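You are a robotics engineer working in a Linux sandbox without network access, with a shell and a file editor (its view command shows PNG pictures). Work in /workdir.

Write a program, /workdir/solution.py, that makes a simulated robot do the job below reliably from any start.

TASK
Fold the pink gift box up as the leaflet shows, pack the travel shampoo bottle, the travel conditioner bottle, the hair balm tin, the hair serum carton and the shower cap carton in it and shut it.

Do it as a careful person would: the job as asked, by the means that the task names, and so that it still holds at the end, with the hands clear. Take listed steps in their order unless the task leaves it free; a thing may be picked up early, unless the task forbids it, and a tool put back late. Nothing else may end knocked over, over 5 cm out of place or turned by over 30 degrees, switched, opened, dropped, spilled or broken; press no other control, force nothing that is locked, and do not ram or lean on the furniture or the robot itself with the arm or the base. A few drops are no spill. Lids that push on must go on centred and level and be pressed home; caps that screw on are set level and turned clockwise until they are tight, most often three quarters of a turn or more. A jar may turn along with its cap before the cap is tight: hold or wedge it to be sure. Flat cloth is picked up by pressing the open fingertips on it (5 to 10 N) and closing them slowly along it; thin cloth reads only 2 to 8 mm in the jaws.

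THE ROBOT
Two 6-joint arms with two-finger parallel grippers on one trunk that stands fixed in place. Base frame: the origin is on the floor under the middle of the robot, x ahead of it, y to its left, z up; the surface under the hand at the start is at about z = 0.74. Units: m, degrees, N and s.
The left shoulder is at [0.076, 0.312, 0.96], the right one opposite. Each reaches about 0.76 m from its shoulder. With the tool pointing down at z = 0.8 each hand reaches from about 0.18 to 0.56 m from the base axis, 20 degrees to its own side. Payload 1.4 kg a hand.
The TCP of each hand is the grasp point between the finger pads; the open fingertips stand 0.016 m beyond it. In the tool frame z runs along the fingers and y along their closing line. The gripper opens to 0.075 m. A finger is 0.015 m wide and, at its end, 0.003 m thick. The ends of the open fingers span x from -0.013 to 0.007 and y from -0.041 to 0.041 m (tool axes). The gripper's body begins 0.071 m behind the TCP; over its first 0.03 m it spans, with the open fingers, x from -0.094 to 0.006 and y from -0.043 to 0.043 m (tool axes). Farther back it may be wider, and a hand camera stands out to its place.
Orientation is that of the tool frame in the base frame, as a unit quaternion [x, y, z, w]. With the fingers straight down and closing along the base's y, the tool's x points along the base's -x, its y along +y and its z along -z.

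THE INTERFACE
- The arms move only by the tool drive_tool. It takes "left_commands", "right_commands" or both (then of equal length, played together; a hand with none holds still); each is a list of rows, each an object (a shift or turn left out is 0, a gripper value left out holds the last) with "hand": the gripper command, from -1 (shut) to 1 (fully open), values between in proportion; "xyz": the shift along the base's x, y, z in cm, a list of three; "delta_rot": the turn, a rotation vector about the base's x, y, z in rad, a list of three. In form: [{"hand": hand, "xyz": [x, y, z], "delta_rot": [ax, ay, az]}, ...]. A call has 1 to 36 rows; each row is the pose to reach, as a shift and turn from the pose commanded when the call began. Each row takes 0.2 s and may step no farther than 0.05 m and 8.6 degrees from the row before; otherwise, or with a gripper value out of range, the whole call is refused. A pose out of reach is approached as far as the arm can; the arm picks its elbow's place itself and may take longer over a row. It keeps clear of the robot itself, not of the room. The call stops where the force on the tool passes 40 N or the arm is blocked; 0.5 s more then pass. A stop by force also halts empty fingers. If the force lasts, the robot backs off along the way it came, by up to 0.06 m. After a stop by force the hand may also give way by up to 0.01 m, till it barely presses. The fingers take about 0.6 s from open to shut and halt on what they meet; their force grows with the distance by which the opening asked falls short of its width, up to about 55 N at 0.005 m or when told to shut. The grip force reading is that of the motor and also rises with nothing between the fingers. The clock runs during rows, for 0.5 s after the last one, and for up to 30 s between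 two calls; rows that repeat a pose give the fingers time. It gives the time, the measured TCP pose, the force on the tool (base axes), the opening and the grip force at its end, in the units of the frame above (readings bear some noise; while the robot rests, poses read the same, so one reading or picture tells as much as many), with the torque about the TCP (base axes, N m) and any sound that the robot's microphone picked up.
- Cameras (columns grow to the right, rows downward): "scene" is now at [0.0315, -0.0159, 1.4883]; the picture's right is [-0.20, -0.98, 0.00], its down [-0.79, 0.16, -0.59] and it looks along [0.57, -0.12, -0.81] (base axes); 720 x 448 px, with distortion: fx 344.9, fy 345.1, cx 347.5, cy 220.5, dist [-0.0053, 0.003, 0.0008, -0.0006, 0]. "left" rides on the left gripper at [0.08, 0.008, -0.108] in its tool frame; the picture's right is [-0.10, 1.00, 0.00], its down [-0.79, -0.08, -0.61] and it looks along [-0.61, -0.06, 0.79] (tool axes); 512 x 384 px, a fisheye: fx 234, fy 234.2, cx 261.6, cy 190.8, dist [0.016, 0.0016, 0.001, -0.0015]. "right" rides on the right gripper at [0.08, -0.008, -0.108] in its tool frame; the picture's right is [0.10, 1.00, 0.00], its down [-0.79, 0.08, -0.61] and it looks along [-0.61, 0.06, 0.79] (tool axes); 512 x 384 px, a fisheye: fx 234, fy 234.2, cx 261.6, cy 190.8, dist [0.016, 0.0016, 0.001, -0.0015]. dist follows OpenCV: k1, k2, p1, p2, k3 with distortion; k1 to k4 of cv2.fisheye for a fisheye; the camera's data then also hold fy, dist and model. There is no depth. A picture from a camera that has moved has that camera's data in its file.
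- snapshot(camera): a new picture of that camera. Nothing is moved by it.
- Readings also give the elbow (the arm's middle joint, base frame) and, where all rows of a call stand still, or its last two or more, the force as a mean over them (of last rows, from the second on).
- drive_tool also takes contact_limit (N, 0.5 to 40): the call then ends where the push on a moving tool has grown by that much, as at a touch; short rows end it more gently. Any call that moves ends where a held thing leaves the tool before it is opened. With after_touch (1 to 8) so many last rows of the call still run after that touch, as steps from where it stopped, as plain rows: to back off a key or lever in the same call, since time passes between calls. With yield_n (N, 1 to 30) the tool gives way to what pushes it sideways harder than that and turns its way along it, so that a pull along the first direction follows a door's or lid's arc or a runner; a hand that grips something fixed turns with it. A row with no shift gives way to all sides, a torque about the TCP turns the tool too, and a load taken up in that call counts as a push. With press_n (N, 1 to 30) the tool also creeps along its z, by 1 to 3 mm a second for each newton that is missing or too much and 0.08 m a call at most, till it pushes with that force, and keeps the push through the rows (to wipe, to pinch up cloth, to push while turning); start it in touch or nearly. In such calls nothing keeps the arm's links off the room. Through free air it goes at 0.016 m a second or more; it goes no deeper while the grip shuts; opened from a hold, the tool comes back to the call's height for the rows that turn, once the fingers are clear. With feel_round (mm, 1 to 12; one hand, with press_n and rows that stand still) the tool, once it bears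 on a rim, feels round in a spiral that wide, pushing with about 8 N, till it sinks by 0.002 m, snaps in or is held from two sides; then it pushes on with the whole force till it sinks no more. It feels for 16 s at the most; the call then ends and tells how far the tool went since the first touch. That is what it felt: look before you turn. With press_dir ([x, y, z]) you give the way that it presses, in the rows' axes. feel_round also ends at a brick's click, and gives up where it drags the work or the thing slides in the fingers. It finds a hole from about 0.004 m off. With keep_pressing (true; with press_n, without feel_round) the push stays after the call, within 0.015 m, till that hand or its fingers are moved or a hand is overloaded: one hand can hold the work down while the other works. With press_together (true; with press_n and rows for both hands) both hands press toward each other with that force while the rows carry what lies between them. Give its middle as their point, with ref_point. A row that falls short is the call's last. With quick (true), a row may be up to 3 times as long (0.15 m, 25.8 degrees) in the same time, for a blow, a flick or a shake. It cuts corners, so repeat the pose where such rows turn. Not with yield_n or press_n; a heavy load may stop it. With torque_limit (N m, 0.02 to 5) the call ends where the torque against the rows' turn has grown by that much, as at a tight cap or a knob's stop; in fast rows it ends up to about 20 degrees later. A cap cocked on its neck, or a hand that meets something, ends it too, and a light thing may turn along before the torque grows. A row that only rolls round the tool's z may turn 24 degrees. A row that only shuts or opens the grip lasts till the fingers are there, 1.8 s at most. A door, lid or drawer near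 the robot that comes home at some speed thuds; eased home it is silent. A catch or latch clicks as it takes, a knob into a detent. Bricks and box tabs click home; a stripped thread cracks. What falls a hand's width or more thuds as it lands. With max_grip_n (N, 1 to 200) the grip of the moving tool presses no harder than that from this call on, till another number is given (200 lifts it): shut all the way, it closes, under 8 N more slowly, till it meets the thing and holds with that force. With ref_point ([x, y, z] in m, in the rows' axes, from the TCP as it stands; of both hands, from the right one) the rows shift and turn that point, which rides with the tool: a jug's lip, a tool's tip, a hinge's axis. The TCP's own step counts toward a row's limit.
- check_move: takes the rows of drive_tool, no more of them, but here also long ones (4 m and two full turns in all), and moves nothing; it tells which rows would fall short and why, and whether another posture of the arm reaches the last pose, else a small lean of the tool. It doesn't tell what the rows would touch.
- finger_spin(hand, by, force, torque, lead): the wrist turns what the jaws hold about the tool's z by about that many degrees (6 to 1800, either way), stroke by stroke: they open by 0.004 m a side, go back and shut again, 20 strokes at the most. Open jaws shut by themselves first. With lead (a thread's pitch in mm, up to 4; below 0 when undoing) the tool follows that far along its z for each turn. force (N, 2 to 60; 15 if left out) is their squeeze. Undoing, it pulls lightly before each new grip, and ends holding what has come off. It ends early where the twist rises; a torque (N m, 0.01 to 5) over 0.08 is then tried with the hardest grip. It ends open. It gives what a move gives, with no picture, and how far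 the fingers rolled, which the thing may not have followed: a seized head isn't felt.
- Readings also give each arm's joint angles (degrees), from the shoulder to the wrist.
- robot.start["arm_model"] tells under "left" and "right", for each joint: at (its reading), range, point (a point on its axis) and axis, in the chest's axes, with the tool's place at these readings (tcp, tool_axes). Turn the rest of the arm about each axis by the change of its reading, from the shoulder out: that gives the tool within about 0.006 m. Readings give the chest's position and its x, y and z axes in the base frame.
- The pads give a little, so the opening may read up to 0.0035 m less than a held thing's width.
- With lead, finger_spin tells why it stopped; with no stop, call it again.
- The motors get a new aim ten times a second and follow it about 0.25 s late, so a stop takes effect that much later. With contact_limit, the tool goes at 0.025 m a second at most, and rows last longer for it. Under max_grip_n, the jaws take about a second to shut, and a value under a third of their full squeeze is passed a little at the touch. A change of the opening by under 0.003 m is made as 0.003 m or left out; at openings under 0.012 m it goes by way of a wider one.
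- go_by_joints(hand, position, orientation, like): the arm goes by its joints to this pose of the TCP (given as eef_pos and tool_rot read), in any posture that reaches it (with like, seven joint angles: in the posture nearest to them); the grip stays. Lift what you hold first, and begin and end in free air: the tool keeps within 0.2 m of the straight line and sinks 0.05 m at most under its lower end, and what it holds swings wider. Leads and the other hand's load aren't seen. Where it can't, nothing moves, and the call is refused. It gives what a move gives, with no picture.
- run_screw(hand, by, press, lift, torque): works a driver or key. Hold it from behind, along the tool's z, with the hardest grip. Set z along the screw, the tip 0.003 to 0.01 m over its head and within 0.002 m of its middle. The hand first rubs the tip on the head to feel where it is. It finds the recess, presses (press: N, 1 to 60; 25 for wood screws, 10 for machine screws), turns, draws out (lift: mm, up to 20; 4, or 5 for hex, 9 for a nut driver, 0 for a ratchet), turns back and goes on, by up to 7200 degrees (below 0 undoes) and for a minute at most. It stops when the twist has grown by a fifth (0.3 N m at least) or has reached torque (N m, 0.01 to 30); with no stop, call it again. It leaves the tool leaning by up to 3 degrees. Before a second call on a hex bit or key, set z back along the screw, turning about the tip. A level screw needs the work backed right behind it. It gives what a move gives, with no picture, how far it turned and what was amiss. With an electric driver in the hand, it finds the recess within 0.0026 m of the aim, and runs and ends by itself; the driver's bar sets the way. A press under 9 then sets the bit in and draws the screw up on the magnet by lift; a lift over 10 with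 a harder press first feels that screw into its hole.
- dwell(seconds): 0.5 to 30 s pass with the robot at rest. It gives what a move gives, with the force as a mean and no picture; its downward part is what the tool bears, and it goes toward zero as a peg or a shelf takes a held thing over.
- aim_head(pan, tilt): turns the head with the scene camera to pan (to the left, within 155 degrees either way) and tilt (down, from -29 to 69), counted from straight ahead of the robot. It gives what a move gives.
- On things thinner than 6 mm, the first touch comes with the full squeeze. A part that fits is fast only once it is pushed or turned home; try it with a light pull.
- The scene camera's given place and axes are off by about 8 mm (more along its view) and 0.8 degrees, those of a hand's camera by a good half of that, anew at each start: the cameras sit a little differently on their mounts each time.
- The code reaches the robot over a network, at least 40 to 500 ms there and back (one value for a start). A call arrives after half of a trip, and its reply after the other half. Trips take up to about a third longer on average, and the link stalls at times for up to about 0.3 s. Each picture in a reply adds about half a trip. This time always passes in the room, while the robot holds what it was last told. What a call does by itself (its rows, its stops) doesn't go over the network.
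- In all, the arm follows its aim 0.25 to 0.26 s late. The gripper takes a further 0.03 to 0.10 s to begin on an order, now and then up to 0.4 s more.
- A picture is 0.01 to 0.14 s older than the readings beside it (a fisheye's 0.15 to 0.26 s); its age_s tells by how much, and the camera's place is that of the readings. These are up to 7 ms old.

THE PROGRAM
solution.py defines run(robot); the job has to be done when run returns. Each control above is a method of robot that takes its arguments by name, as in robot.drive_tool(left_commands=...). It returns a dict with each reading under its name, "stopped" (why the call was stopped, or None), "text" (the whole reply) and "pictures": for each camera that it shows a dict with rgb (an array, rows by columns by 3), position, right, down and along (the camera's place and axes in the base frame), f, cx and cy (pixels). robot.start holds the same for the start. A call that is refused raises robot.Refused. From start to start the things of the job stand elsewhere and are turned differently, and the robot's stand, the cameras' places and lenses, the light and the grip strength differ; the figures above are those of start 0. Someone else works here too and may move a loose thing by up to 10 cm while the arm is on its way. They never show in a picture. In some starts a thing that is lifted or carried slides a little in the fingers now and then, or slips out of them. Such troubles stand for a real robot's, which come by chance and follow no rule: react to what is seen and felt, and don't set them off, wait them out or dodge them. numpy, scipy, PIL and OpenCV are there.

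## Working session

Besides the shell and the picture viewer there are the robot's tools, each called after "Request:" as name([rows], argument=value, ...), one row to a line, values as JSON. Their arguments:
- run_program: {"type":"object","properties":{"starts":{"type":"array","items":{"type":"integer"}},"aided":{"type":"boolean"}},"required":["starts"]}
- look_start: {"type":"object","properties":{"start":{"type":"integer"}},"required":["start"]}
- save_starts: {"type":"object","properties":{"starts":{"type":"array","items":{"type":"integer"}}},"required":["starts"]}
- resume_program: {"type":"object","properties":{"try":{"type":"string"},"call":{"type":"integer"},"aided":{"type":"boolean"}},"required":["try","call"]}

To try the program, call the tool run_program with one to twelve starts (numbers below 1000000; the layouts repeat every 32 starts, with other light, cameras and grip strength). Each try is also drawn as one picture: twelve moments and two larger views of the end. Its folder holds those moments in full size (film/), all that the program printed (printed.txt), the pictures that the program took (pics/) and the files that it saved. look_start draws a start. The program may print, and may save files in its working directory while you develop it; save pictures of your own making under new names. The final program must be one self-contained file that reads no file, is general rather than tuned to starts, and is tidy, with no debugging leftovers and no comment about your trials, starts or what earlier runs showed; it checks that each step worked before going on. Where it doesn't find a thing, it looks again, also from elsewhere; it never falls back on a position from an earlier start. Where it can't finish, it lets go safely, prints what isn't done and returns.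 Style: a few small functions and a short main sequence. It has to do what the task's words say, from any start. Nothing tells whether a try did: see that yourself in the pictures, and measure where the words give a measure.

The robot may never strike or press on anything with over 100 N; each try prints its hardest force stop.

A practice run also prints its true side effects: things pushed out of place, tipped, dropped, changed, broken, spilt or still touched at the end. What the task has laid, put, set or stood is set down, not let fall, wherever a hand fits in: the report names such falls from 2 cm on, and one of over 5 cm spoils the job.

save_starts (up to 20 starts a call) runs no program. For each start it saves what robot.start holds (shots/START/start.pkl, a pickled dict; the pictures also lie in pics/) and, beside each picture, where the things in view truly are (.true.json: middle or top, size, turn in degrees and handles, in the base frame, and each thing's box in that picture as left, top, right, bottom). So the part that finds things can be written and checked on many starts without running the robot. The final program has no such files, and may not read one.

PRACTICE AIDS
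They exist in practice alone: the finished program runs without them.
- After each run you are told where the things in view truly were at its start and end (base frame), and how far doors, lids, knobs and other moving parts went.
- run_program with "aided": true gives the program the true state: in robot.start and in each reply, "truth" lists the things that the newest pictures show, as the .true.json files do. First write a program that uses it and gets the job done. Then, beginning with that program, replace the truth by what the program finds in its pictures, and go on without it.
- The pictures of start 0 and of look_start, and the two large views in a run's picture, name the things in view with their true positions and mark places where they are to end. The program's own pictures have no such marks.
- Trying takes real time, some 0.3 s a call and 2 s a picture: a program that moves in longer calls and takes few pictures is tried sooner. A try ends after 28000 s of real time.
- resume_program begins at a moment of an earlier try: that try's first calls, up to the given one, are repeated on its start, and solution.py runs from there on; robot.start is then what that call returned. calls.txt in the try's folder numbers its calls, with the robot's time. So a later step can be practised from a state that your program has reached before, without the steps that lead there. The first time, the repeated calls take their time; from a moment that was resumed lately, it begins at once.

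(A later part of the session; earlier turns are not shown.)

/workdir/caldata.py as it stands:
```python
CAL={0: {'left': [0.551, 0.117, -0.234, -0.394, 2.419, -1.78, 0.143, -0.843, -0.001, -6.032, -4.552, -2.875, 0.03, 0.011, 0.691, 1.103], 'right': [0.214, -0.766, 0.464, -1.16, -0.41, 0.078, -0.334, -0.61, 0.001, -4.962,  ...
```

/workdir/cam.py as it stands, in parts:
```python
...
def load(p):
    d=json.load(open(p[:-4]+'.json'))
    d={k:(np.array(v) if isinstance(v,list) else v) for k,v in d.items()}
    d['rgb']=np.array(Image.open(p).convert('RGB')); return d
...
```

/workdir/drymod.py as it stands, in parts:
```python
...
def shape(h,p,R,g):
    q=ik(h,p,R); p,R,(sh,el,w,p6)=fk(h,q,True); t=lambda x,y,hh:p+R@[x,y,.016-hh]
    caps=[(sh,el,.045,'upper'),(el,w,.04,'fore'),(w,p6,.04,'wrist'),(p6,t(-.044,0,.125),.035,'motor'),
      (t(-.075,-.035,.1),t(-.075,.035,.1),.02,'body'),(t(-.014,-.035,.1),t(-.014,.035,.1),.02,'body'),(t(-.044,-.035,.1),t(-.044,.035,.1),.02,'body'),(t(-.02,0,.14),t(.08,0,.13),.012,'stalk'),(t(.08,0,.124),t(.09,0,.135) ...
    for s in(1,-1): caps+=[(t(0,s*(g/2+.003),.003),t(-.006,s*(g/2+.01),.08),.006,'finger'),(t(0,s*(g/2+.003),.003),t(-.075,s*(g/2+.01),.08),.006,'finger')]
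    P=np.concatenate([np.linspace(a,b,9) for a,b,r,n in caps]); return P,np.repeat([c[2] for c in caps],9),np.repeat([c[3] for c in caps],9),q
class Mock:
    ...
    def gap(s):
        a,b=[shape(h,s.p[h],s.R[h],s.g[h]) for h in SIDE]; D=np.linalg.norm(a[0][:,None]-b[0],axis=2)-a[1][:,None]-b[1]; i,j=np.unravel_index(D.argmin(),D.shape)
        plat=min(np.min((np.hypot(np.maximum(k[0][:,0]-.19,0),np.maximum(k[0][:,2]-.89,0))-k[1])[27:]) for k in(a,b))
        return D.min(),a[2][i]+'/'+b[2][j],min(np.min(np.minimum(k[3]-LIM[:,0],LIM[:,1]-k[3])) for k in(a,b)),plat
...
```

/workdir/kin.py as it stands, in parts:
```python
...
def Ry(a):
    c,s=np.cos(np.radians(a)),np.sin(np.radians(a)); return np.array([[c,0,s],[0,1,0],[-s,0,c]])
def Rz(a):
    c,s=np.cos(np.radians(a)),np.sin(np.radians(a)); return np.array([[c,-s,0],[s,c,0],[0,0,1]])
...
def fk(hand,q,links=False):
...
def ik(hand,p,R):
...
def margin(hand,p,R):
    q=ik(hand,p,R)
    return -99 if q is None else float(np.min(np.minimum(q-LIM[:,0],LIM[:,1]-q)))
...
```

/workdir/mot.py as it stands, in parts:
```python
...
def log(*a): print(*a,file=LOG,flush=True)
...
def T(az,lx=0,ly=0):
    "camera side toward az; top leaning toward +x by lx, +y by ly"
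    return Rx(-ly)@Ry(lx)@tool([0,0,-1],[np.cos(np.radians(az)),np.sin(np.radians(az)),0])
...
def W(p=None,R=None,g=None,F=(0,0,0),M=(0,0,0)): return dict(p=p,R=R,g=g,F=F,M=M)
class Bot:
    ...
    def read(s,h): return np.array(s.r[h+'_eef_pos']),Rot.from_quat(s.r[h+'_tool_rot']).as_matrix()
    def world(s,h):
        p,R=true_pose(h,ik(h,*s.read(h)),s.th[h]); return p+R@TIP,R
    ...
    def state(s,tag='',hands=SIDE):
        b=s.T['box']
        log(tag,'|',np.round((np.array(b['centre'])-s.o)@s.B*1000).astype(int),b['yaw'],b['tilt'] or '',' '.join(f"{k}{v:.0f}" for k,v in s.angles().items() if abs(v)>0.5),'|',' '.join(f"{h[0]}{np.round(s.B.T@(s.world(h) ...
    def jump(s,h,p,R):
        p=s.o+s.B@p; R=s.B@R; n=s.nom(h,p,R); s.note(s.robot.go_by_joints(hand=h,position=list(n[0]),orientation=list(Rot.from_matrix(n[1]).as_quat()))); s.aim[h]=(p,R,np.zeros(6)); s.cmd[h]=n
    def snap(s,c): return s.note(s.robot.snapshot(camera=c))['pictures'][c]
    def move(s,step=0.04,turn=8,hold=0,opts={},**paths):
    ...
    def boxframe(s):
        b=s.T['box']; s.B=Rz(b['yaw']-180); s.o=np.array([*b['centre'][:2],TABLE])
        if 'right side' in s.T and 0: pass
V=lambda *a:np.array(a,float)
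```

```bash
cd /workdir && ./show -p scene -w 700; cat runs/035*/printed.txt
```

```text
down | [0 0 2] 176.0 RF1 | l[-1 3 -3] a1 F[ 1 1 -21] o0 r[-2 -1 0] a0 F[ 0 1 -3] o75 
up | [-18 1 57] 176.0 36 RS35 LS5 RF1 FW1 BW10 | l[ 1 4 -2] a1 F[ 4 -1 -21] o0 r[-5 4 0] a1 F[-6 3 -3] o75 
back | [-4 0 24] 175.0 14 RS14 LS3 RF1 FW2 BW3 | l[ 1 4 -3] a1 F[ 4 0 -19] o0 r[-8 3 2] a1 F[-4 3 -1] o75 
off | [-1 0 10] 175.0 5 RS5 LS1 RF1 FW2 BW1 | l[-1 4 -3] a1 F[ 1 1 -20] o0 r[1 0 4] a0 F[0 0 0] o75 
push | [-1 0 9] 175.0 5 RS5 LS1 RF1 FW1 BW1 | l[ 1 4 -3] a1 F[ 3 -1 -21] o0 r[-12 3 2] a3 F[-10 3 0] o75 
tilt | [-1 0 1] 175.0 LS34 RF1 FW1 | l[ 1 4 -3] a1 F[ 3 -1 -20] o0 r[-6 4 3] a2 F[-8 3 -5] o75 
arc | [-2 -1 9] 175.0 5 RS5 LS28 RF1 FW1 BW1 | l[ 0 4 -3] a1 F[ 1 1 -21] o0 r[21 4 10] a5 F[-6 2 0] o75 
pinch | [-5 -3 3] 173.0 1 RS1 LS12 RF1 FW1 | l[-2 5 -3] a1 F[ 1 2 -22] o0 r[0 0 2] a0 F[1 0 0] o0 
over | [-5 -3 3] 173.0 1 RS1 LS12 RF1 FW1 | l[-2 5 -3] a1 F[ 1 0 -21] o0 r[-5 -3 -7] a2 F[0 0 0] o0 
free | [-5 -3 3] 173.0 1 RS1 LS12 RF1 FW1 | l[-2 5 -3] a1 F[ 1 1 -21] o0 r[0 0 0] a0 F[ 1 0 -1] o30 
far done | [-9 -2 2] 174.0 RS7 LS12 RF1 | l[ 0 2 -2] a0 F[0 0 1] o75 r[0 1 1] a0 F[1 0 0] o0 
down | [0 0 1] 174.0 RS7 LS12 RF1 | l[0 0 3] a0 F[ 0 -1 0] o75 r[ 2 -4 -3] a2 F[ 3 -1 -23] o0 
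push | [0 0 1] 174.0 RS8 LS12 RF1 | l[ 5 -11 4] a3 F[10 -5 -1] o75 r[ 0 -2 -3] a1 F[ -3 2 -22] o0 
tilt | [0 0 1] 174.0 RS33 LS12 RF1 | l[ 5 -18 3] a4 F[ 8 -4 -2] o75 r[ 1 -2 -3] a1 F[ -1 3 -23] o0 
arc | [4 2 1] 172.0 RS11 LS12 RF1 | l[ 31 -19 3] a8 F[ 1 -1 0] o75 r[ 2 -2 -3] a1 F[ -1 2 -21] o0 
pinch | [4 2 1] 172.0 RS11 LS12 RF1 | l[ 0 1 -2] a0 F[0 1 0] o0 r[ 3 -3 -3] a2 F[ 0 0 -21] o0 
over | [4 2 1] 172.0 RS11 LS12 RF1 | l[-2 0 -4] a0 F[0 1 0] o0 r[ 3 -3 -3] a2 F[ 0 1 -22] o0 
free | [4 2 1] 172.0 RS11 LS12 RF1 | l[ 0 1 -3] a0 F[-1 1 0] o30 r[ 3 -3 -3] a2 F[ 1 1 -22] o0 
near done | [4 2 1] 172.0 RS11 LS12 RF1 | l[-1 2 -2] a0 F[ 1 -1 0] o30 r[1 0 1] a0 F[1 0 0] o0 

3 pics
```

```bash
cd /workdir
cat > body.py <<'X'
sind=lambda a:np.sin(np.radians(a)); cosd=lambda a:np.cos(np.radians(a))
X=.0915; L=.0495; E=X+L; A=2*X+L
OTHER={'left':'right','right':'left'}
def pad(s,lean,x,y,z,f=0,fz=0,press=0,g=.075,k=0,m=0):
    "outer pad (m above its tip) at |x|,y,z; f push inward, fz lift; press = inner tip's push down"
    R=T(90,s*lean); ax=R[:,1]*np.sign(R[0,1]*s); F=V(-s*f,f*k,fz); N=V(0,0,-press); r=ax*g/2-R[:,2]*m
    return W(V(s*x,y,z)-r,R,g,F+N,np.cross(r,F)+np.cross(-ax*g/2,N))
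def pinch(s,y,lean,F=(0,0,0),M=0,g=0,up=0):
    R=T(90,s*lean); return W(V(s*X,y,.0028+up)-R[:,2]*.002,R,g,F,(0,-s*M,0))
def raise_side(b,h,s,y,k,held,m):
    o=OTHER[h]; P=lambda lean,x,z,*a,**kw:pad(s,lean,x,y,z,*a,k=k,**kw)
    rows=[]
    for lean,f in((0,11),(-7,11),(-14,11)):
        z=min(m*cosd(lean)-.075*sind(lean)-.001,L*.85); t=np.degrees(np.arcsin(z/L)); rows.append(P(lean,X+L*cosd(t),z,f,0,3,m=m))
    b.move(**{o:[held(11)],h:rows},turn=4); b.state('tilt')
    b.move(**{o:[held(9),held(7)],h:[P(-12,X+L*cosd(65),L*sind(65),9,m=m),P(-4,X+.008,L,7,m=.032)]},step=.008); b.state('arc')
    b.move(**{o:[held(5),held(0)],h:[P(0,X+.004,.008,5),pinch(s,y,0,up=.002)]},hold=2,step=.015); b.state('pinch')
    b.move(**{h:[pinch(s,y,-20,(0,0,-2),.24)]},hold=10); b.state('over')
    b.move(**{h:[pinch(s,y,0),pinch(s,y,0,g=.03),W()]}); b.state('free')
def lever(b,top=48,push=8,y=-.05,yh=.05):
    hold=V(-.125,yh,.003); k=(yh-y)/.266
    P=lambda x,z,*a,lean=5:pad(1,lean,x,y,z,*a,k=k,g=.06)
    held=lambda f:W(hold,F=(f/3,-f*k/3,-22))
    arc=lambda t,up:P(A*cosd(t)-X,A*sind(t),push*cosd(t)+sind(t),cosd(t)-push*sind(t)+up,lean=5-t/4)
    b.move(left=[W(hold+[0,0,.04],T(90,0,5),0),W(hold+[0,0,.008]),W(),W(hold,F=(0,0,-4)),held(0)],right=[P(E+.008,.04),P(E+.008,.008),P(E+.008,.003),P(E+.008,0,0,-3)],step=.03); b.state('down')
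    for i in range(3):
        b.move(left=[held(0),held(push)],right=[P(E,0,3,-3),P(E,0,push,-3)],step=.006)
        b.move(left=[held(push)],right=[arc(t,2.5) for t in np.linspace(0,top,7)[1:]],hold=12); b.state('up')
        if np.linalg.norm(b.world('right')[0]-b.aim['right'][0])<.025: break
        b.move(left=[held(0)],right=[P(E,.15),P(E+.015,.06),P(E+.012,.008),P(E+.01,.003),P(E+.008,0,0,-3)]); b.state('again')
    b.move(left=[held(push)],right=[arc(t,0) for t in np.linspace(top,26,4)[1:]]); b.state('back')
    b.move(left=[held(0)],right=[P(A*cosd(26)-X,A*sind(26)),P(E+.02,.11),P(E+.06,.11)]); b.state('off')
    b.move(left=[W(hold),W(hold+[0,0,.04])],step=.005); b.state('released')
def near(b,y=.05):
    hold=V(.115,-.02,.003); k=(hold[1]-y)/.25
    held=lambda f:W(hold,F=(-f/3,-f*k/3,-22)); P=lambda *a:pad(-1,4,a[0],y,*a[1:],k=k)
    b.move(left=[P(E+.006,.045),P(E+.006,.01),P(E+.006,.002)],right=[W(hold+[0,0,.07],T(90),0),W(hold+[0,0,.008]),W(),W(hold,F=(0,0,-4)),held(0)],step=.03); b.state('down')
    b.move(right=[held(0),held(10)],left=[P(E-.005,.002,3),P(E-.005,.002,10)],step=.006); b.state('push')
    raise_side(b,'left',-1,y,k,held,.021)
def far(b,y=-.04,yh=.05,pitch=12):
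    k=(yh-y)/.233; held=lambda f,lean=0:pinch(-1,yh,lean,(f/2.5,-f*k/2.5,-22)); P=lambda *a:pad(1,8,a[0],y,*a[1:],k=k)
    b.move(right=[W(V(.115,-.02,.003)),P(E+.015,.07)],left=[pinch(-1,yh,0,(0,0,-3))])
    b.move(left=[pinch(-1,yh,pitch+5,(0,0,-3)),held(0,pitch+5)]); b.state('pitched')
    z=A*sind(pitch)-.024; x=A*cosd(pitch)-X
    b.move(right=[P(x+.012,z)],step=.02); b.move(left=[held(0,pitch+5),held(10,pitch+5)],right=[P(x,z,3),P(x,z,10)],step=.006); b.state('push')
    b.move(left=[held(10,0)],right=[P(E-.002,.002,10)],turn=4); b.state('level')
    raise_side(b,'right',1,y,k,held,.024)
def run(robot):
    b=Bot(robot,CAL[0]); b.boxframe(); b.snap('scene')
    b.jump('left',V(-.1,.15,.1),T(90)); b.jump('right',V(.1,-.05,.08),T(90))
    lever(b); b.boxframe(); near(b); far(b); b.snap('scene')
X
./mk && ./dry .393 -.115 -4
```

```text
6 drive line [181, 178, 157] gap 98 wrist/finger joint 1 platform 16
9 drive line [181, 178, 157] gap 98 wrist/finger joint 1 platform 16
12 drive line [181, 178, 157] gap 98 wrist/finger joint 1 platform 16
ValueError('out of reach right [ 0.5602 -0.1768  0.8526] None') [181, 178, 159, 101, 83]
time 35.59999999999997 calls 13
```

```bash
cd /workdir && sed -i 's|lean=5-t/4)|lean=5-t/2.7)|; s|right=\[P(A\*cosd(26)-X,A\*sind(26)),P(E+.02,.11),P(E+.06,.11)\]|right=[P(A*cosd(26)-X,A*sind(26),lean=-4),P(E+.012,.11,lean=-4)]|; s|P(E,.15),P(E+.015,.06)|P(E-.02,.15,lean=-5),P(E+.015,.06)|' body.py && ./mk && ./dry .393 -.115 -4
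```

```text
5 drive line [181, 178, 155] gap 50 fore/cam joint 11 platform 27
8 drive line [181, 178, 155] gap 50 fore/cam joint 11 platform 27
11 drive line [181, 178, 155] gap 50 fore/cam joint 11 platform 27
17 drive line [181, 178, 165] gap 31 finger/cam joint 10 platform 44
18 drive line [181, 178, 166, 142] gap 15 finger/cam joint 11 platform 98
19 drive line [181, 178, 166, 143] gap 17 finger/cam joint 10 platform 124
20 drive line [181, 178, 166, 144] gap 29 finger/cam joint 10 platform 61
21 drive line [181, 178, 166, 145] gap 23 fore/fore joint 5 platform 72
22 drive line [181, 178, 166, 146] gap 36 fore/fore joint 10 platform 61
24 drive line [181, 178, 170] gap 105 fore/upper joint 9 platform 7
25 drive line [181, 178, 172] gap 139 fore/upper joint 13 platform 7
26 drive line [181, 178, 172] gap 50 body/finger joint 9 platform 7
27 drive line [181, 178, 173] gap 10 body/finger joint 10 platform 33
28 drive line [181, 178, 174, 142] gap 0 body/finger joint 13 platform 69
29 drive line [181, 178, 174, 143] gap 0 body/finger joint 12 platform 62
30 drive line [181, 178, 174, 144] gap 17 body/finger joint 11 platform 49
time 72.80000000000032 calls 32
```

```bash
cd /workdir && cp body.py b_sides.py && cat > body.py <<'X'
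import pickle
def run(robot):
    rng=np.random.default_rng(0); b=Bot(robot,CAL[0]); out=[]
    b.jump('left',V(.33,.2,.9),T(90)); b.jump('right',V(.4,-.25,.9),T(180))
    def row(h,p,R):
        p0,R0=b.read(h); return {'xyz':list(100*(p-p0)),'delta_rot':list(Rot.from_matrix(R@R0.T).as_rotvec())}
    n=0
    while n<150:
        pl=V(rng.uniform(.28,.45),rng.uniform(-.08,.08),rng.uniform(.77,.86)); Rl=T(rng.choice([90,90,180,rng.uniform(60,240)]),rng.uniform(-15,20),rng.uniform(-10,30))
        Rr=T(rng.choice([90,270,180,rng.uniform(90,300)]),rng.uniform(-20,10),rng.uniform(-30,10)); a=np.radians(rng.uniform(-110,-20)); d=V(np.cos(a),np.sin(a),0); z=V(0,0,rng.uniform(-.02,.03))
        p1=pl+d*.3+z; p2=pl+d*.02+z
        if min(margin('left',pl,Rl),margin('right',p1,Rr),margin('right',p2,Rr))<3: continue
        n+=1
        try: r=robot.check_move(left_commands=[row('left',pl,Rl)]*2,right_commands=[row('right',p1,Rr),row('right',p2,Rr)])
        except robot.Refused as e: r={'text':'refused '+str(e)}
        out.append((pl,Rl,p1,p2,Rr,r['text']))
    pickle.dump(out,open('chk.pkl','wb'))
    for o in out[:3]: log(o[-1])
X
./mk
```

```text
(no output)
```

Request:
resume_program(try="018_start0", call=7)

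```text
start 0: the program ran to its end; ended at 27 s after 152 calls; force stops 0; side effects: none; picture: runs/036_start0/film.png
truly, at the start (base frame, m): pink gift box middle [0.461, -0.174, 0.741], turned 164.0 degrees; travel shampoo bottle middle [0.52, 0.21, 0.75], turned -56.0 degrees; pink gift box inside top [0.461, -0.176, 0.743], turned 164.0 degrees; travel conditioner bottle middle [0.324, 0.156, 0.75], turned 165.0 degrees; hair balm tin middle [0.475, 0.343, 0.75], turned 72.0 degrees; hair serum carton middle [0.641, 0.108, 0.75], turned 29.0 degrees; shower cap carton middle [0.51, 0.11, 0.749], turned -103.0 degrees; pink gift box right side middle [0.35, -0.141, 0.741], turned to 0.0 degrees (shut 90.0, open 0.0); pink gift box right front ear middle [0.381, -0.034, 0.741], turned to -0.0 degrees (shut 90.0, open 0.0); pink gift box right back ear middle [0.319, -0.248, 0.741], turned to 0.0 degrees (shut 90.0, open 0.0); pink gift box front wall middle [0.492, -0.067, 0.741], turned to -0.0 degrees (shut 90.0, open 0.0); pink gift box wall top middle [0.5, -0.04, 0.741], turned to -0.0 degrees (shut 90.0, open 0.0); pink gift box inner wall middle [0.508, -0.014, 0.741], turned to 0.0 degrees (shut 90.0, open 0.0); pink gift box back wall middle [0.43, -0.281, 0.741], turned to -0.0 degrees (shut 90.0, open 0.0); pink gift box right lid wing middle [0.298, -0.356, 0.741], turned to 0.0 degrees (shut 90.0, open 0.0); pink gift box left side middle [0.573, -0.207, 0.741], turned to 0.0 degrees (shut 90.0, open 0.0)
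truly, at the end (base frame, m): pink gift box middle [0.393, -0.115, 0.742], turned 176.0 degrees; travel shampoo bottle middle [0.52, 0.21, 0.75], turned -56.0 degrees; pink gift box inside top [0.393, -0.116, 0.743], turned 176.0 degrees; travel conditioner bottle middle [0.324, 0.156, 0.75], turned 165.0 degrees; hair balm tin middle [0.475, 0.343, 0.75], turned 72.0 degrees; hair serum carton middle [0.641, 0.108, 0.75], turned 29.0 degrees; shower cap carton middle [0.51, 0.11, 0.749], turned -103.0 degrees; pink gift box back wall middle [0.384, -0.226, 0.742], turned to -0.1 degrees (shut 90.0, open 0.0); pink gift box lid middle [0.376, -0.331, 0.741], turned to 0.0 degrees (shut 90.0, open 0.0); pink gift box left back ear middle [0.5, -0.234, 0.742], turned to 0.0 degrees (shut 90.0, open 0.0); pink gift box left lid wing middle [0.481, -0.343, 0.742], turned to 0.2 degrees (shut 90.0, open 0.0); pink gift box right back ear middle [0.268, -0.216, 0.742], turned to 0.0 degrees (shut 90.0, open 0.0); pink gift box right lid wing middle [0.27, -0.326, 0.742], turned to 0.3 degrees (shut 90.0, open 0.0); pink gift box left side middle [0.508, -0.124, 0.742], turned to 0.1 degrees (shut 90.0, open 0.0); pink gift box inner wall middle [0.406, 0.051, 0.742], turned to 0.2 degrees (shut 90.0, open 0.0); pink gift box lid flap middle [0.368, -0.432, 0.742], turned to 0.2 degrees (shut 90.0, open 0.0)
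truly, parts that move: pink gift box right side turns from 90 (shut) to 0 (open) degrees: 0 at the start, 0 to 0.1 on the way, 0.1 at the end; pink gift box right front ear turns from 90 (shut) to 0 (open) degrees: -0 at the start, -0 to -0 on the way, 0 at the end; pink gift box right back ear turns from 90 (shut) to 0 (open) degrees: 0 at the start, 0 to 0 on the way, 0 at the end; pink gift box front wall turns from 90 (shut) to 0 (open) degrees: -0 at the start, -0 to -0 on the way, -0 at the end; pink gift box wall top turns from 90 (shut) to 0 (open) degrees: -0 at the start, -0.1 to -0 on the way, -0.1 at the end; pink gift box inner wall turns from 90 (shut) to 0 (open) degrees: 0 at the start, 0 to 0.2 on the way, 0.2 at the end; pink gift box back wall turns from 90 (shut) to 0 (open) degrees: -0 at the start, -0.1 to -0 on the way, -0.1 at the end; pink gift box right lid wing turns from 90 (shut) to 0 (open) degrees: 0 at the start, 0 to 0.3 on the way, 0.3 at the end
```

```bash
cd /workdir && cat runs/036*/log.txt | cut -c1-900; cat runs/036*/printed.txt
```

```text
right hand would fall short: row 2 (row 2: the arm would meet the other arm; short by 0.103 m and 0.0 degrees; another posture of the arm reaches the last pose)
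right hand would fall short: row 2 (row 2: the arm would meet the other arm; short by 0.101 m and 0.0 degrees; no clear posture reaches the last pose from here; it does with the tool turned by [10.0, 11.0, 0.0] degrees about the base axes)
right hand would fall short: row 2 (row 2: the arm would meet the other arm; short by 0.117 m and 0.0 degrees; another posture of the arm reaches the last pose)
```

```bash
cd /workdir && cp runs/036*/chk.pkl . && cat > /tmp/c1.py <<'X'
import sys,pickle,re; sys.path.insert(0,'/workdir')
from drymod import *
import collections
D=pickle.load(open('/workdir/chk.pkl','rb')); B=[]
for pl,Rl,p1,p2,Rr,t in D:
    m=re.search(r'^right hand would fall short: row 2 \(row 2: the arm would meet the other arm; short by ([\d.]+) m and 0.0',t)
    if not m or 'left hand' in t: continue
    u=(p1-p2)/np.linalg.norm(p1-p2); p=p2+u*float(m.group(1)); B.append((pl,Rl,p,Rr))
pickle.dump(B,open('/workdir/bound.pkl','wb'))
G=collections.defaultdict(list)
for pl,Rl,p,Rr in B:
    a,b=shape('left',pl,Rl,.075),shape('right',p,Rr,.075); M=np.linalg.norm(a[0][:,None]-b[0],axis=2)-a[1][:,None]-b[1]; i,j=np.unravel_index(M.argmin(),M.shape)
    G['/'.join(sorted([a[2][i],b[2][j]]))].append(int(M.min()*1000))
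print(len(B))
for k,v in G.items(): print(k,sorted(v))
X
python3 /tmp/c1.py
```

```text
135
body/body [-32, -31, -29, -29, -29, -28, -27, -27, -26, -25, -25, -25, -23, -22, -22, -21, -21, -21, -19, -18, -17, -16, -16, -14, -12, -9, -9, -9, -8, -7, -7, -4, -4, -2, 0, 0, 0, 0, 2, 3, 5, 5, 8, 10, 10, 10, 11, 11, 11, 15, 15, 15, 15, 16, 17, 17, 17, 17, 18, 18, 18, 20, 21, 22, 22, 23, 25, 29, 30, 33, 39, 40, 40, 42, 47, 54, 58, 72]
finger/finger [-10, -9, -7, -6, -2, 2, 5, 23]
body/cam [-35, -22, -19]
body/finger [-23, -19, -17, -16, -16, -15, -14, -14, -14, -12, -11, -11, -10, -9, -8, -6, -4, -3, -3, -2, -1, 0, 2, 2, 3, 4, 4, 5, 12, 13, 18, 19, 19, 19, 20, 28, 36, 42, 43]
cam/motor [-36, -35, -25, -24]
cam/stalk [-13]
body/stalk [-25]
body/wrist [24]
```

```bash
cd /workdir && cat > /tmp/c2.py <<'X'
import sys,pickle,re; sys.path.insert(0,'/workdir')
from drymod import *
from scipy.optimize import least_squares
D=pickle.load(open('/workdir/chk.pkl','rb'))
print(sorted(int(1000*float(m.group(1))) for t in [d[-1] for d in D] for m in [re.search(r'short by ([\d.]+)',t)] if m))
B=pickle.load(open('/workdir/bound.pkl','rb'))
K=[[fk(h,ik(h,p,R),True) for h,p,R in(('left',pl,Rl),('right',pr,Rr))] for pl,Rl,pr,Rr in B]
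u=np.linspace(0,1,12)[:,None]
def pts(k,x):
    p,R,(sh,el,w,p6)=k; t=lambda x,y,h:p+R@[x,y,.016-h]
    caps=[(el,w,x[0]),(w,p6,x[1]),(p6,t(-.044,0,x[2]),x[3]),(t(x[4],-x[5],x[6]),t(x[4],x[5],x[6]),x[7]),(t(x[8],-x[9],x[10]),t(x[8],x[9],x[10]),x[11]),(t(x[12],0,x[13]),t(-.03,0,.13),x[14])]+[(t(0,s*.04,.005),t(x[15],s*x[16],.08),x[17]) for s in(1,-1)]
    return np.concatenate([a+(b-a)*u for a,b,r in caps]),np.repeat([c[2] for c in caps],12)
x0=np.array([.045,.045,.12,.04,-.075,.04,.1,.025,-.014,.04,.1,.025,.08,.13,.02,-.04,.045,.02])
def g(x,arg=False):
    o=[]
    for l,r in K:
        a,b=pts(l,x),pts(r,x); M=np.linalg.norm(a[0][:,None]-b[0],axis=2)-a[1][:,None]-b[1]; o.append(tuple(sorted(np.array(np.unravel_index(M.argmin(),M.shape))//12)) if arg else M.min())
    return o
r=least_squares(lambda x:np.r_[g(x),(x-x0)*.1],x0,loss='soft_l1',f_scale=.004,diff_step=None,max_nfev=30)
print(np.round(r.x,3)); e=np.array(g(r.x))*1000; print(np.round(np.percentile(e,[0,5,25,50,75,95,100])))
import collections; print(collections.Counter(''.join(map(str,k)) for k in g(r.x,True)))
X
python3 /tmp/c2.py
```

```text
[9, 9, 10, 10, 10, 16, 18, 19, 25, 26, 29, 29, 29, 31, 32, 33, 34, 35, 38, 39, 40, 40, 41, 42, 43, 45, 48, 48, 51, 51, 52, 52, 55, 62, 63, 64, 65, 66, 66, 68, 69, 69, 69, 72, 77, 79, 80, 80, 81, 83, 83, 84, 85, 91, 91, 97, 97, 98, 98, 98, 98, 98, 98, 98, 98, 101, 102, 103, 103, 104, 104, 105, 105, 106, 108, 108, 111, 112, 112, 112, 114, 117, 118, 118, 118, 119, 121, 121, 122, 126, 126, 127, 128, 130, 130, 136, 136, 137, 137, 139, 142, 142, 143, 143, 144, 144, 146, 146, 147, 149, 149, 152, 153, 154, 158, 159, 159, 161, 177, 178, 178, 182, 183, 183, 188, 191, 193, 194, 198, 200, 201, 203, 204, 213, 215, 220, 232, 238, 245]
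[ 0.045  0.066  0.084  0.006 -0.179  0.141  0.12  -0.05  -0.022  0.036
  0.079  0.003  0.098  0.145 -0.02   0.043  0.054  0.006]
[-35.  -9.  -4.  -0.   5.  12.  31.]
Counter({'11': 81, '13': 32, '67': 7, '47': 4, '15': 3, '27': 2, '16': 2, '26': 1, '17': 1, '44': 1, '46': 1})
```

```bash
cd /workdir && cat > /tmp/c3.py <<'X'
import sys,pickle,re; sys.path.insert(0,'/workdir')
from drymod import *
B=pickle.load(open('/workdir/bound.pkl','rb'))
K=[[fk(h,ik(h,p,R),True) for h,p,R in(('left',pl,Rl),('right',pr,Rr))] for pl,Rl,pr,Rr in B]
u=np.linspace(0,1,15)[:,None]
def segs(k):
    p,R,(sh,el,w,p6)=k; t=lambda x,y,h:p+R@[x,y,.016-h]
    return dict(fore=(el,w),wr=(w,p6),ax=(p6,t(-.044,0,.1)),ax2=(t(-.044,0,.1),t(-.044,0,.016)),tcp=(p,p),p6tcp=(p6,p),wtcp=(w,p),tool=(p,t(0,0,.12)))
S=[[segs(a),segs(b)] for a,b in K]; names=list(S[0][0])
d=lambda A,B:np.linalg.norm((A[0]+(A[1]-A[0])*u)[:,None]-(B[0]+(B[1]-B[0])*u),axis=2).min()
for i,a in enumerate(names):
    for b in names[i:]:
        v=np.array([min(d(l[a],r[b]),d(l[b],r[a])) for l,r in S])*1000; print(a,b,np.round(np.percentile(v,[0,3,10,25,50,90])).astype(int))
X
python3 /tmp/c3.py
```

```text
fore fore [ 92 110 126 136 150 170]
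fore wr [ 92 110 126 135 147 165]
fore ax [120 135 139 146 152 173]
fore ax2 [151 164 171 178 187 204]
fore tcp [221 225 237 249 261 285]
fore p6tcp [120 135 139 146 152 173]
fore wtcp [ 92 110 125 132 148 166]
fore tool [141 155 165 183 195 220]
wr wr [ 97 119 125 130 137 155]
wr ax [107 111 118 124 131 146]
wr ax2 [107 114 122 130 139 159]
wr tcp [149 154 170 184 197 223]
wr p6tcp [104 112 122 126 133 150]
wr wtcp [ 93  99 107 120 128 148]
wr tool [ 90 104 117 133 148 183]
ax ax [ 66  70  87 100 116 136]
ax ax2 [ 42  61  77  87 110 140]
ax tcp [ 68  80  97 116 136 181]
ax p6tcp [ 46  65  78  97 113 140]
ax wtcp [ 40  60  72  92 111 147]
ax tool [ 44  61  73  91 113 166]
ax2 ax2 [  4  23  44  64  97 139]
ax2 tcp [ 14  22  34  64  98 170]
ax2 p6tcp [  5  18  32  63  97 146]
ax2 wtcp [  6  18  32  63  98 154]
ax2 tool [  2  17  33  63  98 163]
tcp tcp [ 29  43  58  88 126 210]
tcp p6tcp [ 29  40  56  87 125 198]
tcp wtcp [ 29  40  56  87 125 204]
tcp tool [ 29  40  58  87 126 210]
p6tcp p6tcp [ 29  40  56  87 122 145]
p6tcp wtcp [ 29  40  56  87 119 148]
p6tcp tool [ 29  40  56  85 118 178]
wtcp wtcp [ 29  40  56  87 120 154]
wtcp tool [ 29  40  56  85 122 183]
tool tool [ 29  40  58  87 126 200]
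```

```bash
cd /workdir
sed -i "s/(el,w,.04,'fore'),(w,p6,.04,'wrist')/(el,w,.062,'fore'),(w,p6,.068,'wrist')/; s/if g\[0\]<.05 or/if g[0]<.015 or/" dry drymod.py && sed -i "s/-k\[1\])\[27:\])/-np.where(k[2]=='wrist',.04,k[1]))[27:])/" dry drymod.py && sed -i 's|s\[2\]/70|s[2]/35|' opt.py && cp b_sides.py body.py && sed -i 's|f/3,-f\*k/3,-22|f/4,-f*k/4,-23|g; s|(f/2.5,-f\*k/2.5,-22)|(f/4,-f*k/4,-23)|' body.py && ./mk && ./dry .393 -.115 -4
```

```text
17 drive line [181, 178, 165] gap 13 wrist/fore joint 10 platform 44
18 drive line [181, 178, 166, 142] gap -15 wrist/fore joint 10 platform 98
19 drive line [181, 178, 166, 143] gap -16 wrist/fore joint 10 platform 124
20 drive line [181, 178, 166, 144] gap -4 wrist/fore joint 10 platform 61
21 drive line [181, 178, 166, 145] gap -27 wrist/fore joint 5 platform 72
22 drive line [181, 178, 166, 146] gap -15 wrist/fore joint 10 platform 61
24 drive line [181, 178, 170] gap 61 wrist/fore joint 9 platform 6
25 drive line [181, 178, 172] gap 112 wrist/upper joint 13 platform 6
26 drive line [181, 178, 172] gap 59 body/finger joint 9 platform 6
28 drive line [181, 178, 174, 142] gap -3 wrist/cam joint 13 platform 61
29 drive line [181, 178, 174, 143] gap 2 wrist/cam joint 12 platform 57
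time 72.80000000000032 calls 32
```

```bash
cd /workdir && python3 - <<'X'
s=open('body.py').read()
s=s.replace("right=[W(hold+[0,0,.07],T(90),0)","right=[W(hold+[0,0,.07],T(150,0,-30),0)")
s=s.replace("def pinch(s,y,lean,F=(0,0,0),M=0,g=0,up=0):\n    R=T(90,s*lean); return W(V(s*X,y,.0028+up)-R[:,2]*.002,R,g,F,(0,-s*M,0))",
"def pinch(s,y,lean,F=(0,0,0),M=0,g=0,up=0,ly=0):\n    R=Ry(s*lean)@T(90,0,ly); return W(V(s*X,y,.0028+up)+Ry(s*lean)[:,2]*(.001+.006*abs(sind(ly))),R,g,F,(0,-s*M,0))")
s=s.replace("(f/4,-f*k/4,-23)); P=lambda *a:pad(1,8","(f/4,-f*k/4,-23),ly=15); P=lambda *a:pad(1,8")
s=s.replace("left=[pinch(-1,yh,0,(0,0,-3))]","left=[pinch(-1,yh,0,up=.005,g=.03,ly=15),pinch(-1,yh,0,(0,0,-3),ly=15)],hold=2").replace("pinch(-1,yh,pitch+5,(0,0,-3))","pinch(-1,yh,pitch+5,(0,0,-3),ly=15)").replace("pitch=12","pitch=11")
open('body.py','w').write(s)
X
./mk && ./dry .393 -.115 -4
```

```text
18 drive line [181, 178, 166, 142] gap 12 finger/cam joint 29 platform 98
21 drive line [181, 178, 166, 145] gap 17 body/cam joint 6 platform 72
24 drive line [181, 178, 170] gap 119 wrist/fore joint 9 platform -4
25 drive line [181, 178, 172] gap 160 wrist/fore joint 13 platform -4
26 drive line [181, 178, 172] gap 94 body/finger joint 10 platform -4
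28 drive line [181, 178, 174, 142] gap 3 wrist/cam joint 13 platform 54
29 drive line [181, 178, 174, 143] gap 8 wrist/cam joint 12 platform 50
time 76.00000000000036 calls 32
```

```bash
cd /workdir && sed -i 's|(f/4,-f\*k/4,-23),ly=15)|(f/4,-f*k/4,-12-f),ly=15)|; s/pitch=11/pitch=10/' body.py && ./mk && ./dry .393 -.115 -4
```

```text
18 drive line [181, 178, 166, 142] gap 12 finger/cam joint 29 platform 98
21 drive line [181, 178, 166, 145] gap 17 body/cam joint 6 platform 72
28 drive line [181, 178, 174, 142] gap 3 wrist/cam joint 13 platform 54
29 drive line [181, 178, 174, 143] gap 8 wrist/cam joint 12 platform 54
time 75.60000000000036 calls 32
```

Request:
resume_program(try="018_start0", call=7, aided=true)

```text
start 0: the program ran to its end; ended at 68 s after 27 calls; force stops 0; side effects: care box right side is still touched; picture: runs/037_start0/film.png
truly, at the start (base frame, m): pink gift box middle [0.461, -0.174, 0.741], turned 164.0 degrees; travel shampoo bottle middle [0.52, 0.21, 0.75], turned -56.0 degrees; pink gift box inside top [0.461, -0.176, 0.743], turned 164.0 degrees; travel conditioner bottle middle [0.324, 0.156, 0.75], turned 165.0 degrees; hair balm tin middle [0.475, 0.343, 0.75], turned 72.0 degrees; hair serum carton middle [0.641, 0.108, 0.75], turned 29.0 degrees; shower cap carton middle [0.51, 0.11, 0.749], turned -103.0 degrees; pink gift box right side middle [0.35, -0.141, 0.741], turned to 0.0 degrees (shut 90.0, open 0.0); pink gift box right front ear middle [0.381, -0.034, 0.741], turned to -0.0 degrees (shut 90.0, open 0.0); pink gift box right back ear middle [0.319, -0.248, 0.741], turned to 0.0 degrees (shut 90.0, open 0.0); pink gift box front wall middle [0.492, -0.067, 0.741], turned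 to -0.0 degrees (shut 90.0, open 0.0); pink gift box wall top middle [0.5, -0.04, 0.741], turned to -0.0 degrees (shut 90.0, open 0.0); pink gift box inner wall middle [0.508, -0.014, 0.741], turned to 0.0 degrees (shut 90.0, open 0.0); pink gift box back wall middle [0.43, -0.281, 0.741], turned to -0.0 degrees (shut 90.0, open 0.0); pink gift box right lid wing middle [0.298, -0.356, 0.741], turned to 0.0 degrees (shut 90.0, open 0.0); pink gift box left side middle [0.573, -0.207, 0.741], turned to 0.0 degrees (shut 90.0, open 0.0)
truly, at the end (base frame, m): pink gift box middle [0.393, -0.113, 0.741], turned 174.0 degrees; travel shampoo bottle middle [0.52, 0.21, 0.75], turned -56.0 degrees; pink gift box inside top [0.393, -0.114, 0.743], turned 174.0 degrees; travel conditioner bottle middle [0.324, 0.156, 0.75], turned 165.0 degrees; hair serum carton middle [0.641, 0.108, 0.75], turned 29.0 degrees; shower cap carton middle [0.51, 0.11, 0.749], turned -103.0 degrees; pink gift box right side middle [0.302, -0.104, 0.766], turned to 89.0 degrees (shut 90.0, open 0.0); pink gift box left side middle [0.509, -0.124, 0.742], turned to 0.4 degrees (shut 90.0, open 0.0); pink gift box right front ear middle [0.313, 0.008, 0.766], turned to 1.1 degrees (shut 90.0, open 0.0); pink gift box left back ear middle [0.498, -0.234, 0.742], turned to 0.4 degrees (shut 90.0, open 0.0); pink gift box front wall middle [0.404, -0.002, 0.742], turned to 0.3 degrees (shut 90.0, open 0.0); pink gift box back wall middle [0.383, -0.223, 0.742], turned to 0.0 degrees (shut 90.0, open 0.0); pink gift box wall top middle [0.407, 0.026, 0.742], turned to -0.1 degrees (shut 90.0, open 0.0); pink gift box inner wall middle [0.409, 0.053, 0.742], turned to 0.1 degrees (shut 90.0, open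 0.0); pink gift box left front ear middle [0.52, -0.012, 0.742], turned to 0.4 degrees (shut 90.0, open 0.0); pink gift box right back ear middle [0.291, -0.214, 0.766], turned to 0.1 degrees (shut 90.0, open 0.0)
truly, parts that move: pink gift box right side turns from 90 (shut) to 0 (open) degrees: 0 at the start, -0.1 to 105.4 on the way, 89 at the end; pink gift box right front ear turns from 90 (shut) to 0 (open) degrees: -0 at the start, -0 to 1.7 on the way, 1.1 at the end; pink gift box right back ear turns from 90 (shut) to 0 (open) degrees: 0 at the start, 0 to 0.1 on the way, 0.1 at the end; pink gift box front wall turns from 90 (shut) to 0 (open) degrees: -0 at the start, -0 to 2 on the way, 0.3 at the end; pink gift box wall top turns from 90 (shut) to 0 (open) degrees: -0 at the start, -0.1 to -0 on the way, -0.1 at the end; pink gift box inner wall turns from 90 (shut) to 0 (open) degrees: 0 at the start, 0 to 0.2 on the way, 0.1 at the end; pink gift box back wall turns from 90 (shut) to 0 (open) degrees: -0 at the start, -0.1 to 11.1 on the way, 0 at the end; pink gift box right lid wing turns from 90 (shut) to 0 (open) degrees: 0 at the start, 0 to 0.3 on the way, 0.3 at the end
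```

```bash
cd /workdir && ./show -p scene -w 700; cat runs/037*/printed.txt
```

```text
down | [0 0 2] 176.0 RF1 | l[-1 4 -3] a1 F[ 1 1 -21] o0 r[-2 -1 0] a1 F[ 0 1 -3] o60 
up | [-28 2 69] 177.0 45 RS44 LS6 RF2 FW2 BW11 | l[ 0 4 -2] a2 F[ 2 -1 -22] o0 r[-3 6 0] a1 F[-6 2 -3] o60 
back | [-9 0 41] 175.0 25 RS25 LS4 RF2 FW2 BW6 | l[ 0 4 -3] a2 F[ 3 0 -20] o0 r[-8 2 1] a1 F[-4 4 -2] o60 
off | [-1 0 11] 175.0 6 RS6 LS1 RF2 FW2 BW1 | l[-1 4 -3] a2 F[ 1 0 -22] o0 r[-1 0 1] a0 F[3 0 0] o60 
released | [-1 0 1] 175.0 RS14 LS1 RF1 FW1 | l[-1 2 -4] a1 F[0 1 1] o0 r[0 0 1] a0 F[1 0 0] o60 
down | [0 0 1] 175.0 RS14 RF1 FW1 | l[ 0 -1 2] a1 F[0 0 0] o75 r[-1 -5 -4] a2 F[ 2 -2 -23] o0 
push | [0 0 1] 175.0 RS17 RF1 FW1 | l[ 3 -5 5] a2 F[12 -3 -2] o75 r[-5 -3 -4] a2 F[ -2 2 -22] o0 
tilt | [0 0 1] 175.0 RS39 RF1 FW1 | l[ 1 -5 4] a1 F[ 6 0 -4] o75 r[-4 -3 -4] a2 F[ -2 1 -24] o0 
arc | [0 0 1] 175.0 RS53 RF1 FW1 | l[-17 -4 10] a4 F[10 -3 -4] o75 r[-3 -3 -3] a1 F[ -1 1 -23] o0 
pinch | [5 2 1] 174.0 RS88 RF1 FW1 | l[ 4 -1 34] a1 F[ 1 0 -12] o2 r[ 2 -4 -3] a1 F[ 0 0 -22] o0 
over | [5 2 1] 174.0 RS105 RF1 FW1 | l[14 -1 33] a4 F[ -2 -1 -13] o2 r[ 2 -4 -3] a1 F[ 0 0 -22] o0 
free | [5 2 1] 174.0 RS64 RF1 FW1 | l[-2 0 10] a1 F[ 1 -2 -1] o30 r[ 2 -4 -3] a1 F[ 0 1 -23] o0 
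pitched | [1 2 1] 174.0 RS75 RF1 | l[-1 -1 0] a1 F[ 1 0 -13] o2 r[0 0 1] a0 F[0 0 0] o75 
push | [1 2 2] 174.0 RS75 RF1 | l[-1 0 -1] a1 F[ 3 -2 -21] o2 r[-80 13 5] a17 F[ 0 -1 0] o75 
level | [1 2 1] 174.0 RS89 RF1 | l[2 0 0] a2 F[ 3 -2 -20] o2 r[-81 13 12] a17 F[ 2 1 -3] o75 
tilt | [1 2 1] 174.0 RS89 RF1 | l[2 0 0] a1 F[ 4 -2 -23] o2 r[-73 12 -6] a15 F[ -1 2 -11] o75 
arc | [1 2 1] 174.0 RS89 RF1 | l[ 2 -1 0] a1 F[ 2 -2 -18] o2 r[-53 8 -8] a11 F[1 0 0] o75 
pinch | [1 2 1] 174.0 RS89 RF1 | l[ 1 -1 1] a1 F[ -1 0 -11] o2 r[0 0 2] a0 F[ 0 0 -1] o0 
over | [1 2 1] 174.0 RS89 RF1 | l[ 1 -1 1] a1 F[ 1 0 -12] o2 r[ 1 -2 0] a1 F[0 0 0] o0 
free | [1 2 1] 174.0 RS89 RF1 | l[ 1 -1 1] a1 F[ 1 1 -11] o2 r[0 1 1] a0 F[0 0 0] o30 

3 pics
```

```bash
cd /workdir
cp body.py b_sides.py; python3 - <<'X'
s=open('/workdir/body.py').read()
s=s[:s.index('def run')]+'''def run(robot):
    b=Bot(robot,CAL[0]); b.snap('scene'); b.boxframe(); y=.06; H=['left']
    b.move(left=[pinch(-1,y,0,g=.04,up=.01)],right=[W(V(.1,-.12,.1))],hold=2); b.snap('left'); b.state('start',H)
    b.move(left=[pinch(-1,y,0,up=.003)],hold=3); b.o=b.o+V(-.01,.025,0); b.B=Rz(3); b.move(left=[pinch(-1,y,0,up=.003)],step=.01)
    for lean,wait in((-15,0),(-15,15),(-20,0),(-20,15),(-25,0),(-25,15),(10,0),(15,0),(15,15),(-25,0)):
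        b.move(left=[pinch(-1,y,0,up=.003)],hold=2)
        b.move(left=[pinch(-1,y,lean,(0,0,-1),.24*(lean<0),up=.003)],hold=wait); b.state(f'lean {lean} wait {wait}',H)
        b.move(left=[pinch(-1,y,0,up=.003),pinch(-1,y,0,g=.05,up=.003),W()]); b.state('  free',[])
'''
open('/workdir/body.py','w').write(s)
X
./mk && ./dry .393 -.113 -6
```

```text
time 58.60000000000022 calls 33
```

Request:
resume_program(try="037_start0", call=34, aided=true)

```text
start 0: the program ran to its end; ended at 132 s after 35 calls; force stops 0; side effects: care box is still touched; picture: runs/038_start0/film.png
truly, at the start (base frame, m): pink gift box middle [0.461, -0.174, 0.741], turned 164.0 degrees; travel shampoo bottle middle [0.52, 0.21, 0.75], turned -56.0 degrees; pink gift box inside top [0.461, -0.176, 0.743], turned 164.0 degrees; travel conditioner bottle middle [0.324, 0.156, 0.75], turned 165.0 degrees; hair balm tin middle [0.475, 0.343, 0.75], turned 72.0 degrees; hair serum carton middle [0.641, 0.108, 0.75], turned 29.0 degrees; shower cap carton middle [0.51, 0.11, 0.749], turned -103.0 degrees; pink gift box right side middle [0.35, -0.141, 0.741], turned to 0.0 degrees (shut 90.0, open 0.0); pink gift box right front ear middle [0.381, -0.034, 0.741], turned to -0.0 degrees (shut 90.0, open 0.0); pink gift box right back ear middle [0.319, -0.248, 0.741], turned to 0.0 degrees (shut 90.0, open 0.0); pink gift box front wall middle [0.492, -0.067, 0.741], turned to -0.0 degrees (shut 90.0, open 0.0); pink gift box wall top middle [0.5, -0.04, 0.741], turned to -0.0 degrees (shut 90.0, open 0.0); pink gift box inner wall middle [0.508, -0.014, 0.741], turned to 0.0 degrees (shut 90.0, open 0.0); pink gift box back wall middle [0.43, -0.281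, 0.741], turned to -0.0 degrees (shut 90.0, open 0.0); pink gift box right lid wing middle [0.298, -0.356, 0.741], turned to 0.0 degrees (shut 90.0, open 0.0); pink gift box left side middle [0.573, -0.207, 0.741], turned to 0.0 degrees (shut 90.0, open 0.0)
truly, at the end (base frame, m): pink gift box middle [0.384, -0.061, 0.741], turned -176.0 degrees; travel shampoo bottle middle [0.52, 0.21, 0.75], turned -56.0 degrees; pink gift box inside top [0.384, -0.063, 0.743], turned -176.0 degrees; hair balm tin middle [0.475, 0.343, 0.75], turned 72.0 degrees; hair serum carton middle [0.641, 0.108, 0.75], turned 29.0 degrees; shower cap carton middle [0.512, 0.124, 0.749], turned -116.0 degrees; pink gift box right side middle [0.282, -0.069, 0.764], turned to 65.3 degrees (shut 90.0, open 0.0); pink gift box right front ear middle [0.274, 0.043, 0.764], turned to 0.7 degrees (shut 90.0, open 0.0); pink gift box left lid wing middle [0.507, -0.273, 0.742], turned to 0.4 degrees (shut 90.0, open 0.0); pink gift box front wall middle [0.375, 0.05, 0.742], turned to 0.1 degrees (shut 90.0, open 0.0); pink gift box lid middle [0.401, -0.278, 0.742], turned to -0.0 degrees (shut 90.0, open 0.0); pink gift box left back ear middle [0.508, -0.162, 0.742], turned to 0.3 degrees (shut 90.0, open 0.0); pink gift box wall top middle [0.373, 0.078, 0.742], turned to -0.1 degrees (shut 90.0, open 0.0); pink gift box back wall middle [0.393, -0.172, 0.742], turned to 0.0 degrees (shut 90.0, open 0.0); pink gift box right back ear middle [0.291, -0.179, 0.764], turned to 0.1 degrees (shut 90.0, open 0.0); pink gift box inner wall middle [0.371, 0.105, 0.742], turned to 0.1 degrees (shut 90.0, open 0.0)
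truly, parts that move: pink gift box right side turns from 90 (shut) to 0 (open) degrees: 0 at the start, -0.1 to 112.6 on the way, 65.3 at the end; pink gift box right front ear turns from 90 (shut) to 0 (open) degrees: -0 at the start, -0 to 1.7 on the way, 0.7 at the end; pink gift box right back ear turns from 90 (shut) to 0 (open) degrees: 0 at the start, 0 to 0.1 on the way, 0.1 at the end; pink gift box front wall turns from 90 (shut) to 0 (open) degrees: -0 at the start, -0 to 2 on the way, 0.1 at the end; pink gift box wall top turns from 90 (shut) to 0 (open) degrees: -0 at the start, -0.1 to -0 on the way, -0.1 at the end; pink gift box inner wall turns from 90 (shut) to 0 (open) degrees: 0 at the start, 0 to 0.2 on the way, 0.1 at the end; pink gift box back wall turns from 90 (shut) to 0 (open) degrees: -0 at the start, -0.7 to 11.1 on the way, 0 at the end; pink gift box right lid wing turns from 90 (shut) to 0 (open) degrees: 0 at the start, 0 to 0.3 on the way, 0.3 at the end
```

```bash
cd /workdir && ./show -p left -w 700; cat runs/038*/printed.txt
```

```text
start | [4 6 1] 173.0 RS56 RF1 | l[ -9 -2 -11] a2 F[ 1 3 -7] o40 
lean -15 wait 0 | [12 8 2] -178.0 RS100 RF1 FW1 | l[12 1 -6] a3 F[ -1 2 -11] o2 
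 free | [16 12 2] -177.0 RS57 RF1 FW1 | 
lean -15 wait 15 | [ 8 16 1] -177.0 RS102 RF1 | l[ 6 5 -5] a1 F[ -1 2 -13] o2 
 free | [11 15 1] -177.0 RS58 RF1 | 
lean -20 wait 0 | [ 4 19 1] -175.0 RS107 RF1 | l[ 1 7 -5] a2 F[ 2 -1 -11] o2 
 free | [ 6 20 2] -176.0 RS59 RF1 | 
lean -20 wait 15 | [ 3 21 1] -175.0 RS108 RF1 | l[ 0 9 -5] a2 F[ 0 1 -12] o2 
 free | [ 5 21 1] -176.0 RS62 RF1 | 
lean -25 wait 0 | [ 2 22 1] -175.0 RS112 RF1 | l[-1 11 -5] a2 F[ 3 -4 -12] o2 
 free | [ 4 22 1] -175.0 RS63 RF1 | 
lean -25 wait 15 | [ 1 23 1] -175.0 RS112 RF1 | l[-2 12 -5] a2 F[ -1 2 -12] o2 
 free | [ 2 23 1] -176.0 RS65 RF1 | 
lean 10 wait 0 | [-1 24 2] -175.0 RS80 RF1 | l[-3 11 -6] a3 F[ 1 3 -15] o2 
 free | [ 2 24 1] -176.0 RS65 RF1 | 
lean 15 wait 0 | [-1 25 1] -175.0 RS76 RF1 | l[-3 13 -6] a4 F[ 0 0 -12] o2 
 free | [ 2 25 1] -176.0 RS65 RF1 | 
lean 15 wait 15 | [-1 26 1] -175.0 RS76 RF1 | l[-3 13 -6] a3 F[ 1 1 -13] o2 
 free | [ 2 26 1] -176.0 RS65 RF1 | 
lean -25 wait 0 | [ 0 27 1] -175.0 RS113 RF1 | l[-4 15 -5] a3 F[ 3 -5 -11] o2 
 free | [ 2 27 1] -176.0 RS65 RF1 | 

1 pics
```

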